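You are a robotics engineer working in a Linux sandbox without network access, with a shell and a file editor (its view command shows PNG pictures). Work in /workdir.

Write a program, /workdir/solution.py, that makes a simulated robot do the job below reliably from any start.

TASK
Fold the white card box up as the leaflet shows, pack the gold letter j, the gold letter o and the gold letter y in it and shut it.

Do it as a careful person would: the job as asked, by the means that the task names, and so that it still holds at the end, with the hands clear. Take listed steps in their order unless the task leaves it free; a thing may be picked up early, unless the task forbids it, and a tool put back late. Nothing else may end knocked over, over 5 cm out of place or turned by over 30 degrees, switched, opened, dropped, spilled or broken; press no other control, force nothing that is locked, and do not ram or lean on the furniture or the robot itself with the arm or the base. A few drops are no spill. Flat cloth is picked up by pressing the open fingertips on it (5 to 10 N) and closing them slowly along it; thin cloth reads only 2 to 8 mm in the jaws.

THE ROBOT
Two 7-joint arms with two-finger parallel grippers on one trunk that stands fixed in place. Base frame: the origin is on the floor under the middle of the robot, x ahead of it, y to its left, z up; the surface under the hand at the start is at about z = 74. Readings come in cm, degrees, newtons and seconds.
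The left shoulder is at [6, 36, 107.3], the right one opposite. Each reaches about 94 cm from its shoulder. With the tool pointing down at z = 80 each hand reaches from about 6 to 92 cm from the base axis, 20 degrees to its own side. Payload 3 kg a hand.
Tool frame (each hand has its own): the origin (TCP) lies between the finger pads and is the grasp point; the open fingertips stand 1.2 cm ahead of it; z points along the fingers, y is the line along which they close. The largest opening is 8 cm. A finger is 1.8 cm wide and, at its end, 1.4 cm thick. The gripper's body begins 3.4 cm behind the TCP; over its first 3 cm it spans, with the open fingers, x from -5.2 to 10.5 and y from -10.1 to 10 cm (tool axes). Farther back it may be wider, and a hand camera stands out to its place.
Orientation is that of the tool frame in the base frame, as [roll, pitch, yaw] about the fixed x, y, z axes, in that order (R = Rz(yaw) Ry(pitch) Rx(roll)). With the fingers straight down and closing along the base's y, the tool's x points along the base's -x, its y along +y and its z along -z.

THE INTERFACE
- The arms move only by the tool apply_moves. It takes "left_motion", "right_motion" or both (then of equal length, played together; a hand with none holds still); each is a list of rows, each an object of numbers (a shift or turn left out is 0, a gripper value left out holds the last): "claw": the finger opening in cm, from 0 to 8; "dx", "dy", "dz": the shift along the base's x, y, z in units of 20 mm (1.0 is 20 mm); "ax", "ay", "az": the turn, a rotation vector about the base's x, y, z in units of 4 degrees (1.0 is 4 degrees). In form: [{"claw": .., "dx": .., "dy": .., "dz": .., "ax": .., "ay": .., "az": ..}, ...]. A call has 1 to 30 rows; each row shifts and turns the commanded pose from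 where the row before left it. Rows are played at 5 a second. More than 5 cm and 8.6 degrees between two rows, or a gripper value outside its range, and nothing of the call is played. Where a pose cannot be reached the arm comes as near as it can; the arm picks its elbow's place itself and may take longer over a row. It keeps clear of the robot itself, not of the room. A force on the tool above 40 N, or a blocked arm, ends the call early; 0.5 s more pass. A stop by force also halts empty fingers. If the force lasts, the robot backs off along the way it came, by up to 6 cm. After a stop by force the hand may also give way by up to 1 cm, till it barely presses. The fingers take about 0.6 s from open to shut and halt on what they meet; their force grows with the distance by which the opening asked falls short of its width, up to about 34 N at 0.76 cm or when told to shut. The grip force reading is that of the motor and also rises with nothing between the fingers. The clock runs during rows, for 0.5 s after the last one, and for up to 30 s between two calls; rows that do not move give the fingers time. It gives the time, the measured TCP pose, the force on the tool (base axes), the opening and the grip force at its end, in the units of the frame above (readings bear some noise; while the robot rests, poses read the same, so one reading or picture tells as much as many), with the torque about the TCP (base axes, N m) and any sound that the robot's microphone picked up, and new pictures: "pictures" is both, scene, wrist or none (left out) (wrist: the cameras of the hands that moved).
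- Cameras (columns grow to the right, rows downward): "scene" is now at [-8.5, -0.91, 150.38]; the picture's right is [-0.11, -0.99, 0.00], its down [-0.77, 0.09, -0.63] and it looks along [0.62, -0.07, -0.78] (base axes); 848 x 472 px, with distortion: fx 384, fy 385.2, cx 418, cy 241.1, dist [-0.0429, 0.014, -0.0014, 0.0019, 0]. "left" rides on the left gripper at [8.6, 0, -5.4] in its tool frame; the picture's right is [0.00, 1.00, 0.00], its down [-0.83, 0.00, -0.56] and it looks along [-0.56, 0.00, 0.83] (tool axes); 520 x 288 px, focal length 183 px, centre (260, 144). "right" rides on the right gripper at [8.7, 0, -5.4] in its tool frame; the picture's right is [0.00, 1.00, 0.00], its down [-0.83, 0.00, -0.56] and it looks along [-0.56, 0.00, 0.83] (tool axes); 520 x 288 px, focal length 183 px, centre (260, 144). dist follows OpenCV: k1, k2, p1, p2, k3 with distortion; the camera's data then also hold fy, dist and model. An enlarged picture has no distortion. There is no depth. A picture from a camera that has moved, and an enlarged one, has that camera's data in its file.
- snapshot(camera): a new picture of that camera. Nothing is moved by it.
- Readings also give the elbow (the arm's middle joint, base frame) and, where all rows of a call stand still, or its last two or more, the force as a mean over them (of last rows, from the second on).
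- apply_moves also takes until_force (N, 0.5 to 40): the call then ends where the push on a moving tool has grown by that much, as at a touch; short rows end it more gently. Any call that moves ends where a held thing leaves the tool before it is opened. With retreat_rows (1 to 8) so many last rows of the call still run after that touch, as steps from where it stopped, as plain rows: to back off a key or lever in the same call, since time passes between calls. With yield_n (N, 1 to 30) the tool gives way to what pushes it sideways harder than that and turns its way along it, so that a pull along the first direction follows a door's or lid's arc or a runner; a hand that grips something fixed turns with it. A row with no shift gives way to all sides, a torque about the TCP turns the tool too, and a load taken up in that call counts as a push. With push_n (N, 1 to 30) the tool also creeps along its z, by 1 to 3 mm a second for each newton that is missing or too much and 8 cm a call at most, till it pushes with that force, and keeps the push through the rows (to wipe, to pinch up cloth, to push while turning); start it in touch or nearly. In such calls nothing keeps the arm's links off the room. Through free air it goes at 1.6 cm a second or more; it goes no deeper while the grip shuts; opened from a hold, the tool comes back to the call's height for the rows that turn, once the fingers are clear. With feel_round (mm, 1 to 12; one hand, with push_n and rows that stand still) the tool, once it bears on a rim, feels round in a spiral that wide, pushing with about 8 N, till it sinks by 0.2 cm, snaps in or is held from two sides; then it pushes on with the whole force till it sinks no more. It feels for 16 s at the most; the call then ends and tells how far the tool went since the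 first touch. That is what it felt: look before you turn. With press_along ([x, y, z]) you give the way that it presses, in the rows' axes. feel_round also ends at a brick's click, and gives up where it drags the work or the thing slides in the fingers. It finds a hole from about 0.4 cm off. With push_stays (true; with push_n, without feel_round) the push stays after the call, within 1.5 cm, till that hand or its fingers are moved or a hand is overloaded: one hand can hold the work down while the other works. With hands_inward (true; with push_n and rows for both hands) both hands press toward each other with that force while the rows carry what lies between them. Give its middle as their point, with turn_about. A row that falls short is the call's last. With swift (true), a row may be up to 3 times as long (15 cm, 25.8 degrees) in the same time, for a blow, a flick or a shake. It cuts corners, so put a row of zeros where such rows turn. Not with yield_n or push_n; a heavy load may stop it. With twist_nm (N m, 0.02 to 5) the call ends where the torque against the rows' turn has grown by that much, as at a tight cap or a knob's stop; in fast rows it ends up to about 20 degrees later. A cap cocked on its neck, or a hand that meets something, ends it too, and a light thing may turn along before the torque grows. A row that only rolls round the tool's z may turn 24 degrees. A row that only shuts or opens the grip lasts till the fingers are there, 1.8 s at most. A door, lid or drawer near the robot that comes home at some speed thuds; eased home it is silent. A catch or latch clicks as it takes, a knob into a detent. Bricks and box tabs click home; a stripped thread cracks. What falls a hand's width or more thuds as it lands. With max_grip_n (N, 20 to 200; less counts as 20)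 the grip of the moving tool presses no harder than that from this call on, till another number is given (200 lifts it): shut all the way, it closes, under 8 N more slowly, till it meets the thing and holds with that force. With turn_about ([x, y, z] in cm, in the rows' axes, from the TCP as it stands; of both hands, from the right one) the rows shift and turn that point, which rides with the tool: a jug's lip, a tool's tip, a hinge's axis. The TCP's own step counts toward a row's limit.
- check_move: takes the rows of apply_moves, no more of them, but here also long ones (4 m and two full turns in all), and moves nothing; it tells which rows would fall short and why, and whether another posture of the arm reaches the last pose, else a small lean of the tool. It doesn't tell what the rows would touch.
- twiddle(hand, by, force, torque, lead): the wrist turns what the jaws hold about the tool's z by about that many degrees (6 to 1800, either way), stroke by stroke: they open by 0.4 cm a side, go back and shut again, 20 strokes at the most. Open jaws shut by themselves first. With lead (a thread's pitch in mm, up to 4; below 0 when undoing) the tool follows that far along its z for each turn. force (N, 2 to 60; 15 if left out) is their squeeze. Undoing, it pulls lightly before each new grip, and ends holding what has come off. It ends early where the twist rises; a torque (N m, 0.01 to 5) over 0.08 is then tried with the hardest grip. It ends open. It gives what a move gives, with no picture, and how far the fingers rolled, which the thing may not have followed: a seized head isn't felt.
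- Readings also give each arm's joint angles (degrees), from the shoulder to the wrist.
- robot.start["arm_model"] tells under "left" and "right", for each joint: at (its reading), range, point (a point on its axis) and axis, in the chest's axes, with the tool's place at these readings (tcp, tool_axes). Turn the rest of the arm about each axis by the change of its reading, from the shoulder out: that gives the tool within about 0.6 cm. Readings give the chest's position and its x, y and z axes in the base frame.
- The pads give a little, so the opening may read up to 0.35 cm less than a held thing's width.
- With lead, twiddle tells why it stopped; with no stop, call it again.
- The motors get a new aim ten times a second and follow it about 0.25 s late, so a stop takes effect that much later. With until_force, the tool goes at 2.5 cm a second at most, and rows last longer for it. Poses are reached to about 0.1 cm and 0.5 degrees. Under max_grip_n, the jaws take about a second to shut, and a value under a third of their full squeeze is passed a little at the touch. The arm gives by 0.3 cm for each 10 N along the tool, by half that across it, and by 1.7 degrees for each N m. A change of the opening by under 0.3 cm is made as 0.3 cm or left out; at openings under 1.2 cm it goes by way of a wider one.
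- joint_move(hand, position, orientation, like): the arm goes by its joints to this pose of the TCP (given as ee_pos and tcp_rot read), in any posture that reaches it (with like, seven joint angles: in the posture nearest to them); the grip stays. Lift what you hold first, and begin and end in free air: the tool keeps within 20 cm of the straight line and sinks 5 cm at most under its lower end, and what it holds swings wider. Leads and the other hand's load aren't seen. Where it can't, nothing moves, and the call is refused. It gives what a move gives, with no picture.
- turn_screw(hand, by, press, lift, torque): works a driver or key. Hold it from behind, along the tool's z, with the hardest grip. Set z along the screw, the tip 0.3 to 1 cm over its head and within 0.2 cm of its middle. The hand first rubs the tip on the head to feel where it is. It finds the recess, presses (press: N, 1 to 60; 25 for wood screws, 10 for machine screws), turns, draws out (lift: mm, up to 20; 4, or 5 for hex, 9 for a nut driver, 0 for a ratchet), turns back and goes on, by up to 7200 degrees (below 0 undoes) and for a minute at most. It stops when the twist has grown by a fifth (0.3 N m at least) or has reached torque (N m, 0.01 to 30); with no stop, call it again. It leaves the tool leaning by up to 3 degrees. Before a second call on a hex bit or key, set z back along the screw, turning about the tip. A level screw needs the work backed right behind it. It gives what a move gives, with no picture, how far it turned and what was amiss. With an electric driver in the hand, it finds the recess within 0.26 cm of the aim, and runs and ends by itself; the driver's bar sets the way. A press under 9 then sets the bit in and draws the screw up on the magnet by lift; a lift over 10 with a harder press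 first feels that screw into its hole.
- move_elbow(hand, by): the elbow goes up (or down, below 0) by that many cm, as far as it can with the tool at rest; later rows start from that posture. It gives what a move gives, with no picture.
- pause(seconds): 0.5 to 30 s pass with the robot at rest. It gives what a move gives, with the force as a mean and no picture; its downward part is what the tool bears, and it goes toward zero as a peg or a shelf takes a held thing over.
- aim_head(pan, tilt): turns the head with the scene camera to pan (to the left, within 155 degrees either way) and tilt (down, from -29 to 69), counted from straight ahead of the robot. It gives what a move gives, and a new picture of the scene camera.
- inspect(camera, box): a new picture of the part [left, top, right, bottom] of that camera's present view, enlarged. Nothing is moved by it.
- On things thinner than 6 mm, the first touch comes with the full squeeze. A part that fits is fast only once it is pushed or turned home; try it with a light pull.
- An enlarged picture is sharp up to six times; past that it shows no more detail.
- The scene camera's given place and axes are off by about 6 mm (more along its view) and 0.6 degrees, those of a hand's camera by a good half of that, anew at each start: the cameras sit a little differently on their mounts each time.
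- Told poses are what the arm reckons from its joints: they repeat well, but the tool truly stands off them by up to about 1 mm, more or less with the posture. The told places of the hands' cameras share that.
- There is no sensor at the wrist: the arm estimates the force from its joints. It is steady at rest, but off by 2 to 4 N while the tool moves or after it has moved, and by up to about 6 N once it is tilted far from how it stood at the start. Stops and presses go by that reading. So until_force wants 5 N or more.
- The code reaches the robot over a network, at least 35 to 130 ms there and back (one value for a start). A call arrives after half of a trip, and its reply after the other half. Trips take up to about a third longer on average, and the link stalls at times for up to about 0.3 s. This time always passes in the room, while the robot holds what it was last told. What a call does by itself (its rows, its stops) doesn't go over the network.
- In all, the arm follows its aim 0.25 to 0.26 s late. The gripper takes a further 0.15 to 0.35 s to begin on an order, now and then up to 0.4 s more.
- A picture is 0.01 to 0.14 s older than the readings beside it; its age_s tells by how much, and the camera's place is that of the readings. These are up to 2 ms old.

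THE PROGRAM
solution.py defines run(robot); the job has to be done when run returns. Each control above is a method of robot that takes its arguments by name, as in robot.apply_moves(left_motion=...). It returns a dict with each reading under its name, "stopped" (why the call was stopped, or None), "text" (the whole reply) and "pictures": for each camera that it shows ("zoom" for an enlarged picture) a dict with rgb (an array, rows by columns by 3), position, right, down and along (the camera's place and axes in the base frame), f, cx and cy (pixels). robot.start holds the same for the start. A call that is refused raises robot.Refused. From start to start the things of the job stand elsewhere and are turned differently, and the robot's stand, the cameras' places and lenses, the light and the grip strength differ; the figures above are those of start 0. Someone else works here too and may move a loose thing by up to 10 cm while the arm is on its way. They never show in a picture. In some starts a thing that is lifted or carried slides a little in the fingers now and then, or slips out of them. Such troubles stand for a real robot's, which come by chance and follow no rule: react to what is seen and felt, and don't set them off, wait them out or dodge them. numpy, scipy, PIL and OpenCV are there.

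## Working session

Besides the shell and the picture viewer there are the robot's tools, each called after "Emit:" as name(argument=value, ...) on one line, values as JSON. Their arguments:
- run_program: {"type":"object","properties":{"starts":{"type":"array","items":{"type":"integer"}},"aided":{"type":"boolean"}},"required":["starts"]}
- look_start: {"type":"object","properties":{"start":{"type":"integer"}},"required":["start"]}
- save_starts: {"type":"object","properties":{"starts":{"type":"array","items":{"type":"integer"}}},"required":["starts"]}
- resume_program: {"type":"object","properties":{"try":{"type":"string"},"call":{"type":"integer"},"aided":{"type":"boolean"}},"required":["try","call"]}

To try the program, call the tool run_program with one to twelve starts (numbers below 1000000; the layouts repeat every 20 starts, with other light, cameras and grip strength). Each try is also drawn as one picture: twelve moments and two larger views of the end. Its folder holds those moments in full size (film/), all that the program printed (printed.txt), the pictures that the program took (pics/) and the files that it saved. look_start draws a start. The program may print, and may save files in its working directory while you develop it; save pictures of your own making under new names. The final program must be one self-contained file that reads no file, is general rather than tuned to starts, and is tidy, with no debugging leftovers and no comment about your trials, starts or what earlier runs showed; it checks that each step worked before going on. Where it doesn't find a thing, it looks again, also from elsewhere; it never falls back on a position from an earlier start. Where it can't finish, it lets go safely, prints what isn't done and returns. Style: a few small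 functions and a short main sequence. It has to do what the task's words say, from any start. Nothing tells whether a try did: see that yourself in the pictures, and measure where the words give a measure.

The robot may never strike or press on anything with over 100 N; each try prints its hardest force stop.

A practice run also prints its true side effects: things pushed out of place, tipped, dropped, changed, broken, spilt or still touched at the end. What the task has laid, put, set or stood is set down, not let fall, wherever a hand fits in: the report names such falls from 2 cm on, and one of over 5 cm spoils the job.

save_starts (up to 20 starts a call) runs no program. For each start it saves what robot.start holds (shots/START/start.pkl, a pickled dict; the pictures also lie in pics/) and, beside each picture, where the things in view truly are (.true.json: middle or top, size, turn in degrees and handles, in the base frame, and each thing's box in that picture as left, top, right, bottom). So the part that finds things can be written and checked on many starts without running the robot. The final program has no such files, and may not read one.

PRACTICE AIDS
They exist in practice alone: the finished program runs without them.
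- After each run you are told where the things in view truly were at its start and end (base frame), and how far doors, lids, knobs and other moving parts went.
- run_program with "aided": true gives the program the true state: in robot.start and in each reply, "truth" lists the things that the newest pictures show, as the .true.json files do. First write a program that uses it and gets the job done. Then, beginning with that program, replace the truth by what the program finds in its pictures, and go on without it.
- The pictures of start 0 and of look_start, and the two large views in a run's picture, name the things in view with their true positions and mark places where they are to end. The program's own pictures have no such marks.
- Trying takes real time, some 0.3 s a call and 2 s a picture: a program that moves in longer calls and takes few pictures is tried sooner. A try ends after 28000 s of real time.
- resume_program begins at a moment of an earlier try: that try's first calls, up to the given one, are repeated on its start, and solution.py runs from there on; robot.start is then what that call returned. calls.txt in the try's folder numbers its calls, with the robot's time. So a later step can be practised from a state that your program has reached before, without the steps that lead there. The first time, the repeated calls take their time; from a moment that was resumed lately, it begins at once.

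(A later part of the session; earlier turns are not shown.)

```bash
cd /workdir; ls; wc -l src/*.py dev/*.py; cat dev/build.sh
```

```text
dev
pics
runs
shots
solution.py
src
start0
   98 src/a_model.py
  168 src/b_vision.py
  170 src/d_motion.py
   57 src/e_bench.py
  327 src/f_fold.py
  173 src/g_pack.py
   63 src/h_main.py
   34 dev/coll.py
   70 dev/debug.py
   21 dev/ev.py
   56 dev/fake.py
   30 dev/fake2.py
   29 dev/grasps.py
   32 dev/kin.py
    6 dev/lay.py
  101 dev/lib.py
   19 dev/mont.py
   81 dev/st1.py
   33 dev/st2.py
   61 dev/st3.py
   35 dev/st4.py
   57 dev/st_sides.py
    9 dev/t1.py
   18 dev/vis.py
 1748 total
#!/bin/bash
# build.sh final | build.sh CHEAT(0/1) [extra file]
cd /workdir
if [ "$1" = final ]; then cat src/*.py > solution.py; else { cat src/*.py dev/debug.py; echo "CHEAT = $1"; [ -n "$2" ] && cat "$2"; } > solution.py; fi
python3 -m pyflakes solution.py 2>/dev/null | head; python3 -c "import ast;ast.parse(open('solution.py').read())"
```

```bash
cd /workdir; cat src/a_model.py src/b_vision.py
```

```text
"""Fold the card mailer box, pack the letters j, o and y in it, and shut it.

Lengths are in cm and angles in degrees. Work is planned in the box's frame: the origin lies on the
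board under the middle of the box's floor, u (X) points away from the robot, v (Y) points from the
back wall with the lid to the front wall, and Z is up. A side is FAR (+u) or NEAR (-u).
"""
import re
from typing import NamedTuple

import cv2
import numpy as np
from scipy.ndimage import map_coordinates
from scipy.spatial.transform import Rotation

X, Y, Z = np.eye(3)
FAR, NEAR = 1, -1
FRONT, BACK = 1, -1
SIDES = (FAR, NEAR)
TABLE_HEIGHT = 74.0
TRIES = 3


class Trouble(Exception):
    """A step did not go as it should."""


def turn(axis, degrees):
    return Rotation.from_rotvec(np.radians(degrees) * np.asarray(axis, float))


def swing(start, end, degrees):
    """The unit vector that is turned from the direction start toward the direction end."""
    return np.cos(np.radians(degrees)) * start + np.sin(np.radians(degrees)) * end


# ---------------------------------------------------------------- the blank

HALF_CARD = 0.15
SIDE_U, WALL_V, EAR_V, LID_U = 8.65, 8.15, 7.83, 8.2
SIDE, WALL, LID, FLAP = 5.35, 5.32, 15.27, 4.41
LID_V = -WALL_V - WALL
BACK_HINGE = np.array([0, -WALL_V, HALF_CARD])
LID_HINGE = BACK_HINGE + WALL * Z


def blank_panels():
    """name: (parent, direction away from the hinge, flat outline that starts on the hinge)."""
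    def band(v0, u0, v1, u1):
        return [(-u0, v0), (u0, v0), (u1, v1), (-u1, v1)]

    panels = {
        'floor': (None, Y, band(-WALL_V, SIDE_U, WALL_V, SIDE_U)),
        'front': ('floor', Y, band(WALL_V, 8.8, 13.46, 8.8)),
        'rim': ('front', Y, band(13.46, 8.4, 14.16, 8.4)),
        'inner': ('rim', Y, band(14.16, 8.4, 19.25, 8.15)),
        'back': ('floor', -Y, band(-WALL_V, 8.8, LID_V, 8.8)),
        'lid': ('back', -Y, band(LID_V, LID_U, LID_V - LID, LID_U)),
        'flap': ('lid', -Y, band(LID_V - LID, 7.7, LID_V - LID - FLAP, 6.55)),
    }
    wing = [(0.7, 0), (0.85, 0.9), (1.5, 1.7), (2.6, 2.7), (3.8, 3.5), (5.5, 4.45), (12.8, 4.45), (14.5, 0)]
    ear = [(9.0, EAR_V), (13.8, EAR_V), (13.8, 11.8), (12.8, 13.8), (9.0, 13.8)]
    for s in SIDES:
        side = [(SIDE_U, -EAR_V), (14.0, -EAR_V), (14.0, EAR_V), (SIDE_U, EAR_V)]
        panels['side', s] = ('floor', s * X, [(s * u, v) for u, v in side])
        panels['wing', s] = ('lid', s * X, [(s * (LID_U + d), LID_V - a) for a, d in wing])
        for end in (FRONT, BACK):
            panels['ear', s, end] = (('side', s), end * Y, [(s * u, end * v) for u, v in ear])
    return {name: (parent, out, np.array([(u, v, HALF_CARD) for u, v in outline]))
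            for name, (parent, out, outline) in panels.items()}


def outline_samples(outline):
    """Points along a flat outline, with their tangents and outward normals."""
    points, normals = [], []
    for a, b in zip(outline, np.roll(outline, -1, axis=0)):
        length = np.linalg.norm(b - a)
        normal = np.cross(b - a, Z) / length
        count = int(length / 0.7)
        for i in range(count):
            points.append(a + (b - a) * (i + 0.5) / count)
            normals.append(normal * np.sign(normal @ (a - outline.mean(axis=0))))
    return np.array(points), np.cross(Z, normals), np.array(normals)


PANELS = blank_panels()
EDGES = {name: outline_samples(outline) for name, (_, _, outline) in PANELS.items()}


def placements(shape):
    """(rotation matrix, shift) of each panel in the base frame, for a pose and fold angles."""
    placed = {None: (turn(Z, shape['yaw']).as_matrix(), np.array([shape['x'], shape['y'], shape['z']]))}
    for name, (parent, out, outline) in PANELS.items():
        fold = cv2.Rodrigues(np.radians(shape.get(name, 0.0)) * np.array([out[1], -out[0], 0]))[0]
        matrix, shift = placed[parent]
        placed[name] = matrix @ fold, shift + matrix @ (outline[0] - fold @ outline[0])
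    return placed


# ---------------------------------------------------------------- vision

class View:
    """One picture; maps points of the base frame to its pixels."""

    def __init__(self, camera, picture):
        self.camera, self.picture = camera, picture
        self.rgb = picture['rgb'].astype(np.float32)
        self.axes = np.array([picture[k] for k in ('right', 'down', 'along')])
        self.eye = np.array(picture['position'])

    def pixels(self, points, shape):
        """shape[camera, 0..5] is the error of the camera's mount: a shift and a turn."""
        error = np.array([shape.get((self.camera, i), 0.0) for i in range(6)])
        local = ((points - self.eye) @ self.axes.T - error[:3]) @ cv2.Rodrigues(np.radians(error[3:]))[0]
        depth = np.maximum(local[..., 2], 1e-3)
        x, y = np.clip(local[..., 0] / depth, -3, 3), np.clip(local[..., 1] / depth, -3, 3)
        k1, k2, p1, p2, k3 = self.picture.get('dist', np.zeros(5))
        r2 = x * x + y * y
        radial = 1 + r2 * (k1 + r2 * (k2 + r2 * k3))
        x, y = (x * radial + 2 * p1 * x * y + p2 * (r2 + 2 * x * x),
                y * radial + 2 * p2 * x * y + p1 * (r2 + 2 * y * y))
        f = self.picture['f']
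        return np.stack([self.picture['cx'] + f * x, self.picture['cy'] + self.picture.get('fy', f) * y], -1) - 0.5

    def colours(self, pixels):
        """Red, green and blue at these pixels; nan outside the picture."""
        at = [pixels[..., 1], pixels[..., 0]]
        return np.array([map_coordinates(self.rgb[..., c], at, order=1, cval=np.nan) + 3 for c in range(3)])

    def plan(self, shape, us, vs, height):
        """The colours on a level grid in the box's frame; rows run along u and columns along v."""
        grid = us[:, None, None] * X + vs[None, :, None] * Y + height * Z
        matrix, shift = placements(shape)[None]
        return self.colours(self.pixels(grid @ matrix.T + shift, shape))


def hidden(points, eye, placed):
    """Which points lie behind a panel of the box."""
    covered = np.zeros(len(points), bool)
    for name, (rim, _, normals) in EDGES.items():
        matrix, shift = placed[name]
        start, ends = (eye - shift) @ matrix, (points - shift) @ matrix
        share = (HALF_CARD - start[2]) / (ends[:, 2] - start[2])
        hits = start + share[:, None] * (ends - start)
        inside = (hits @ normals.T < (rim * normals).sum(axis=1)).all(axis=1)
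        covered |= inside & (share > 0) & (share < 0.999)
    return covered


def rims(view, placed):
    """Points on the rims of the faces that look toward the camera, with tangents and outward normals."""
    points, tangents, normals = [], [], []
    for name, (rim, tangent, normal) in EDGES.items():
        matrix, shift = placed[name]
        rim = rim @ matrix.T + shift
        points.append(rim + HALF_CARD * matrix[:, 2] * np.sign(matrix[:, 2] @ (view.eye - rim[0])))
        tangents.append(tangent @ matrix.T)
        normals.append(normal @ matrix.T)
    return np.vstack(points), np.vstack(tangents), np.vstack(normals)


def match_edges(view, shape, span, samples=8):
    """Looks for a step in brightness or tint within span cm of each rim point.

    Returns the pixels found, the rims' normals in the picture, which points are visible and which matched.
    """
    placed = placements(shape)
    points, tangents, normals = rims(view, placed)
    pixels, along, outward = view.pixels(np.array([points, points + 0.1 * tangents, points + 0.1 * normals]), shape)
    across = (along - pixels)[:, ::-1] * [1, -1]
    across /= np.linalg.norm(across, axis=1, keepdims=True) + 1e-9
    across *= np.sign((across * (outward - pixels)).sum(axis=1))[:, None]
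    reach = np.maximum(span * view.picture['f'] / np.maximum((points - view.eye) @ view.axes[2], 1), 1.5)
    shares = np.linspace(-1, 1, 2 * samples + 1)
    spots = pixels[:, None] + (reach[:, None] * across)[:, None] * shares[:, None]
    inner, outer = view.colours(spots - across[:, None]), view.colours(spots + across[:, None])
    red, _, blue = np.nan_to_num((inner - outer) / np.maximum(inner, outer))
    strength = np.hypot(np.maximum(blue, -RISE * blue), blue - red)
    rows, peak = np.arange(len(points)), np.argmax((strength * np.exp(-0.6 * shares ** 2))[:, 1:-1], axis=1) + 1
    before, top, after = (strength[rows, peak + d] for d in (-1, 0, 1))
    share = shares[peak] + (after - before) / np.maximum(4 * top - 2 * before - 2 * after, 1e-6) / samples
    visible = np.isfinite(inner[0, :, samples]) & ~hidden(points, view.eye, placed)
    return pixels + (share * reach)[:, None] * across, across, visible, visible & (np.abs(share) < 1) & (top > EDGE)


def agreement(views, shape):
    """How much of the pictures' edges a shape explains, less a share of the rims that find no edge."""
    score = 0
    for view in views:
        found, _, visible, matched = match_edges(view, shape, 0.35, samples=2)
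        score += len(np.unique(found[matched] // CELL @ [1, 1000])) - MISS * (visible & ~matched).sum()
    return score


def fit(views, shape, spreads, spans):
    """Adjusts the entries of shape that spreads names, each within its spread, to the edges seen."""
    keys = list(spreads)
    sigma = np.array([spreads[k] for k in keys])
    values = start = np.array([shape.get(k, 0.0) for k in keys])

    def shaped(values):
        return {**shape, **dict(zip(keys, values))}

    def misses(values, matches):
        trial = shaped(values)
        placed = placements(trial)
        pixels = [view.pixels(rims(view, placed)[0], trial) for view in views]
        return np.concatenate([((p - found) * across).sum(axis=1)[matched]
                               for p, (found, across, _, matched) in zip(pixels, matches)])

    for span in spans:
        matches = [match_edges(view, shaped(values), span) for view in views]
        miss = misses(values, matches)
        slopes = np.stack([(misses(values + 0.01 * d, matches) - miss) / 0.01 for d in np.diag(sigma)], axis=1)
        change = np.zeros(len(keys))
        for tolerance in np.geomspace(1 + 3 * span, 0.7, 8):
            weights = 1 / (1 + ((miss + slopes @ change) / tolerance) ** 2) ** 2
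            change = -np.linalg.solve(slopes.T * weights @ slopes + np.eye(len(keys)),
                                      slopes.T * weights @ miss + (values - start) / sigma)
        values = values + change * sigma
    return shaped(values)


def track(views, shape, folds):
    """The box's shape after a step that nudged it and was meant to make these folds ({hinge: angle} each)."""
    def best(changes):
        return max(({**shape, **change} for change in changes), key=lambda trial: agreement(views, trial))

    pose = {'x': 0.5, 'y': 0.5, 'yaw': 2}
    shape = fit(views, shape, pose, (1.2, 0.8, 0.4))
    for angles in folds:
        shares = np.linspace(0, 105 / max(angles.values()), 61 if 'lid' in angles else 27)
        shape = best({name: share * angle for name, angle in angles.items()} for share in shares)
        for name in list(angles)[1:]:
            shape = best({name: shape[name] + change} for change in range(-21, 22, 3))
    return fit(views, shape, {**pose, **{name: 3 for name in PANELS if name != 'floor'}}, (0.6, 0.4, 0.25, 0.2))


RISE, EDGE, CELL, MISS = 0.6, 0.12, 4, 0.15
def plan_grid(centre, half, cell):
    """Base-frame points of a level grid round centre; rows run along x and columns along y."""
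    xs, ys = (np.arange(-h, h + cell / 2, cell) for h in half)
    return centre + xs[:, None, None] * X + ys[None, :, None] * Y


def search_blank(view, height):
    """The pose at which the flat blank's outline best parts white card from wood in the picture."""
    cell, half = 0.5, 40
    grid = plan_grid(np.array([60, -5, height]), (80, 100), cell)
    red, _, blue = view.colours(view.pixels(grid, {}))
    tint = np.clip(np.log(blue / red), -1, 0.1)
    tint = np.nan_to_num(tint, nan=np.nanmedian(tint)).astype(np.float32)
    results = []
    for yaw in range(-30, 31, 2):
        card = np.zeros((int(2 * half / cell) + 1,) * 2, np.uint8)
        for _, _, outline in PANELS.values():
            corners = (turn(Z, yaw).apply(outline)[:, 1::-1] + half) / cell
            cv2.fillConvexPoly(card, np.round(corners).astype(np.int32), 1)
        disc = cv2.getStructuringElement(cv2.MORPH_ELLIPSE, (7, 7))
        within, around = card - cv2.erode(card, disc), cv2.dilate(card, disc) - card
        pattern = (within / within.sum() - around / around.sum()).astype(np.float32)
        _, score, _, (column, row) = cv2.minMaxLoc(cv2.matchTemplate(tint, pattern, cv2.TM_CCORR))
        x, y, _ = grid[row, column] + half * (X + Y)
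        results.append((score, {'x': x, 'y': y, 'z': height, 'yaw': float(yaw)}))
    return max(results, key=lambda result: result[0])
```

```bash
cd /workdir; cat src/d_motion.py src/e_bench.py
```

```text
# ---------------------------------------------------------------- motion

FINGER_END, FINGER_HALF, FINGER_THICK = 1.2, 0.9, 1.35
READY = {'left': ([50, 16, 98], [-65, 53, 98, 133, -57, 71, 65]),
         'right': ([50, -30, 98], [-89, 54, 103, 140, -57, 70, 49])}


class Pose(NamedTuple):
    """The TCP's place, the tool's rotation, and the opening to ask for (None keeps it)."""
    at: np.ndarray
    facing: Rotation
    claw: float = None

    def moved(self, shift):
        return self._replace(at=self.at + shift)

    def up(self, height):
        return self.moved(height * Z)

    def back(self, distance):
        return self.moved(self.facing.apply(-distance * Z))

    def opened(self, claw):
        return self._replace(claw=claw)

    def turned(self, rotation, pivot=np.zeros(3)):
        return Pose(pivot + rotation.apply(self.at - pivot), rotation * self.facing, self.claw)


def facing(yaw=0, lean_u=0, lean_v=0):
    """Fingers down, closing along v at yaw 0; the wrist leans toward +u and +v."""
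    return turn(X, -lean_v) * turn(Y, lean_u) * turn(Z, yaw) * turn(Y, 180)


def tips_at(point, rotation, claw, x=0.0, y=0.0):
    """The pose that puts the spot (x, y) of the fingertips' plane on a point."""
    return Pose(np.array(point, float) - rotation.apply([x, y, FINGER_END]), rotation, claw)


def shut_tips_at(point, rotation, *directions):
    """The pose in which the shut fingertips reach just up to a point in each of these directions."""
    reach = sum(d * (np.abs(rotation.inv().apply(d)) @ [FINGER_HALF, FINGER_THICK, 0]) for d in directions)
    return tips_at(point - reach, rotation, 0)


def against(hinge, flat, inward, angle, radius, rotation):
    """Shut fingertips against the outer face of a panel that is folded from flat toward inward."""
    normal = swing(inward, -flat, angle)
    return shut_tips_at(hinge + radius * swing(flat, inward, angle) - HALF_CARD * normal, rotation, normal)


def difference(start, end):
    return end.at - start.at, (end.facing * start.facing.inv()).as_rotvec(degrees=True)


def even_steps(starts, ways, step):
    """Cuts the hands' ways into poses that lie one row apart, so that they end each leg together."""
    tracks = [[start] for start in starts]
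    for leg in range(max(map(len, ways))):
        goals = [way[min(leg, len(way) - 1)] for way in ways]
        gaps = [difference(track[-1], goal) for track, goal in zip(tracks, goals)]
        count = 1 + int(max(max(np.linalg.norm(d) / step, np.linalg.norm(a) / 8.4) for d, a in gaps))
        for track, goal, (shift, angle) in zip(tracks, goals, gaps):
            track += [Pose(goal.at - left * shift, turn(angle, -left) * goal.facing, goal.claw)
                      for left in np.linspace(1, 0, count + 1)[1:]]
    return tracks


def row_between(start, end):
    shift, angle = difference(start, end)
    row = dict(zip(('dx', 'dy', 'dz', 'ax', 'ay', 'az'), map(float, [*shift / 2, *angle / 4])))
    return row if end.claw is None else {**row, 'claw': float(end.claw)}


class Hand:
    """One arm; end is the end of the box that it works from. Poses are in the box's frame."""

    def __init__(self, bench, name, end):
        self.bench, self.name, self.end = bench, name, end
        self.aim = self.measured()

    def reading(self, name):
        return self.bench.reply[f'{self.name}_{name}']

    def measured(self):
        return Pose(np.array(self.reading('ee_pos')), Rotation.from_euler('xyz', self.reading('tcp_rot'), degrees=True))

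    def pose(self):
        origin, rotation = self.bench.frame()
        return self.measured().moved(-origin).turned(rotation.inv())

    def settle(self, stopped):
        """Takes the measured pose as the commanded one after a stop, or if a free hand is off it."""
        off = np.linalg.norm(self.aim.at - self.measured().at)
        if stopped or off > 1.5 or (off > 0.2 and np.linalg.norm(self.reading('contact_force')) < 5.5):
            self.aim = self.measured()

    def go(self, *poses, **options):
        self.bench.move({self: poses}, **options)

    def get_ready(self):
        """Goes to a posture with the elbow out, in which the two arms have room for each other."""
        position, joints = READY[self.name]
        self.bench.reply = self.bench.robot.joint_move(
            hand=self.name, position=position, orientation=[180, 0, 180], like=joints)
        self.settle(True)

    def touch_down(self, pose, above=0.5, below=1.6):
        """Lowers the hand through a pose until it touches; returns how far above the pose that is."""
        self.go(pose.up(above))
        self.go(pose.up(-below), step=0.15, until_force=6)
        return self.pose().at[2] - pose.at[2]

    def press(self, force):
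        """Presses down, and goes on pressing until this hand is moved again."""
        self.go(self.pose(), hold=5, push_n=force, push_stays=True, press_along=[0, 0, -1])

    def pinch(self, pose, what, least=0.1, **options):
        self.go(pose.opened(0), step=0.3, hold=4, **options)
        if self.reading('finger_gap') < least:
            raise Trouble(f'the fingers missed {what}')

    def rise(self, height):
        pose = self.pose()
        if pose.at[2] < height:
            self.go(pose.up(height - pose.at[2]))

    def back_off(self):
        """Lets go of what the fingers hold and draws them out."""
        self.go(self.pose().opened(min(self.reading('finger_gap') + 2, 8)), hold=2, max_grip_n=200)
        self.go(self.pose().back(7))


class Arms:
    """The two hands, and the frame of the box that they work in."""

    def __init__(self, robot):
        self.robot, self.reply = robot, robot.start
        self.shape = {'x': 0.0, 'y': 0.0, 'z': TABLE_HEIGHT + 1, 'yaw': 0.0}
        self.hands = self.left, self.right = Hand(self, 'left', FRONT), Hand(self, 'right', BACK)

    def frame(self):
        return np.array([self.shape[k] for k in 'xyz']), turn(Z, self.shape['yaw'])

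    def wait(self, seconds):
        self.reply = self.robot.pause(seconds=seconds)

    def move(self, ways, step=3.0, hold=0, **options):
        """Leads hands through their poses by at most step cm a row, then rests for hold rows."""
        origin, rotation = self.frame()
        hands = list(ways)
        ahead = [[pose.turned(rotation).moved(origin) for pose in way] for way in ways.values()]
        ahead = [way + [way[-1].opened(None)] * hold for way in ahead]
        while ahead[0]:
            tracks = even_steps([hand.aim for hand in hands], ahead, step)
            rows = {f'{hand.name}_motion': [row_between(*pair) for pair in zip(track, track[1:31])]
                    for hand, track in zip(hands, tracks)}
            self.reply = self.robot.apply_moves(**rows, **options)
            stopped = self.reply['stopped'] or ''
            for hand, track in zip(hands, tracks):
                hand.aim = track[:31][-1]
                hand.settle(stopped or 'push_n' in options)
            if 'as much as was asked' in stopped:
                return
            if stopped and 'held thing' not in stopped:
                raise Trouble(stopped)
            next_row = int(re.search(r'row (\d+)', stopped)[1]) if stopped else 31
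            ahead = [track[next_row:] for track in tracks]


class Bench(Arms):
    """The arms together with what the cameras tell of the box: its pose and fold angles."""

    def angle(self, *hinges):
        return sum(self.shape.get(name, 0.0) for name in hinges)

    def slid(self, shift, yaw=0):
        """Notes that the box was slid and turned."""
        origin, rotation = self.frame()
        x, y, _ = origin + rotation.apply(shift)
        self.shape.update(x=x, y=y, yaw=self.shape['yaw'] + yaw)

    def views(self):
        return [View(camera, picture) for camera, picture in self.reply['pictures'].items()]

    def park(self, yaw=90, u=0):
        """Lifts both hands to where their cameras overlook the box, and returns their views."""
        for hand in self.hands:
            hand.rise(12)
        self.move({self.left: [Pose(np.array([u, 14, 22]), facing(-yaw, 0, 8), 8)],
                   self.right: [Pose(np.array([u, -25, 25]), facing(yaw, 0, -8), 8)]}, hold=2, pictures='wrist')
        return self.views()

    def search(self):
        """Finds the box roughly with the head camera, turning the head until it is seen."""
        for hand in (self.right, self.left):
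            hand.get_ready()
        for pan in (-10, -40, 20):
            self.reply = self.robot.aim_head(pan=pan, tilt=52)
            view, = self.views()
            score, shape = search_blank(view, self.shape['z'])
            if score > 0.1:
                self.shape = fit([view], {**self.shape, **shape}, {'x': 2, 'y': 2, 'yaw': 3}, (1.2, 0.6, 0.4))
                return
        raise Trouble('the box is nowhere to be seen')

    def survey(self):
        """Feels the height of the flat blank, then fits its pose and the hand cameras' mounts."""
        self.search()
        floor = tips_at([0, -3, 2 * HALF_CARD], facing(), 0)
        self.shape['z'] += self.right.touch_down(floor, above=4, below=3) - 0.07
        views = self.park(0, -4) + self.park(170, 4) + self.park()
        mounts = {(hand.name, i): 0.3 for hand in self.hands for i in range(6)}
        self.shape = fit(views, self.shape, {'x': 2, 'y': 2, 'yaw': 2, **mounts}, (2, 1.2, 0.8, 0.4, 0.25, 0.2))
        left = next(view for view in views if view.camera == 'left')
        self.white = np.median(left.plan(self.shape, np.arange(-6, 7), np.arange(-6, 7), 0), axis=(1, 2))
        return agreement(views, self.shape)

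    def look(self, *folds):
        """Updates the box's pose and angles after a step that was meant to make these folds."""
        self.shape = track(self.park(), self.shape, folds)

    def let_go(self):
        self.right.back_off()
        self.left.back_off()
```

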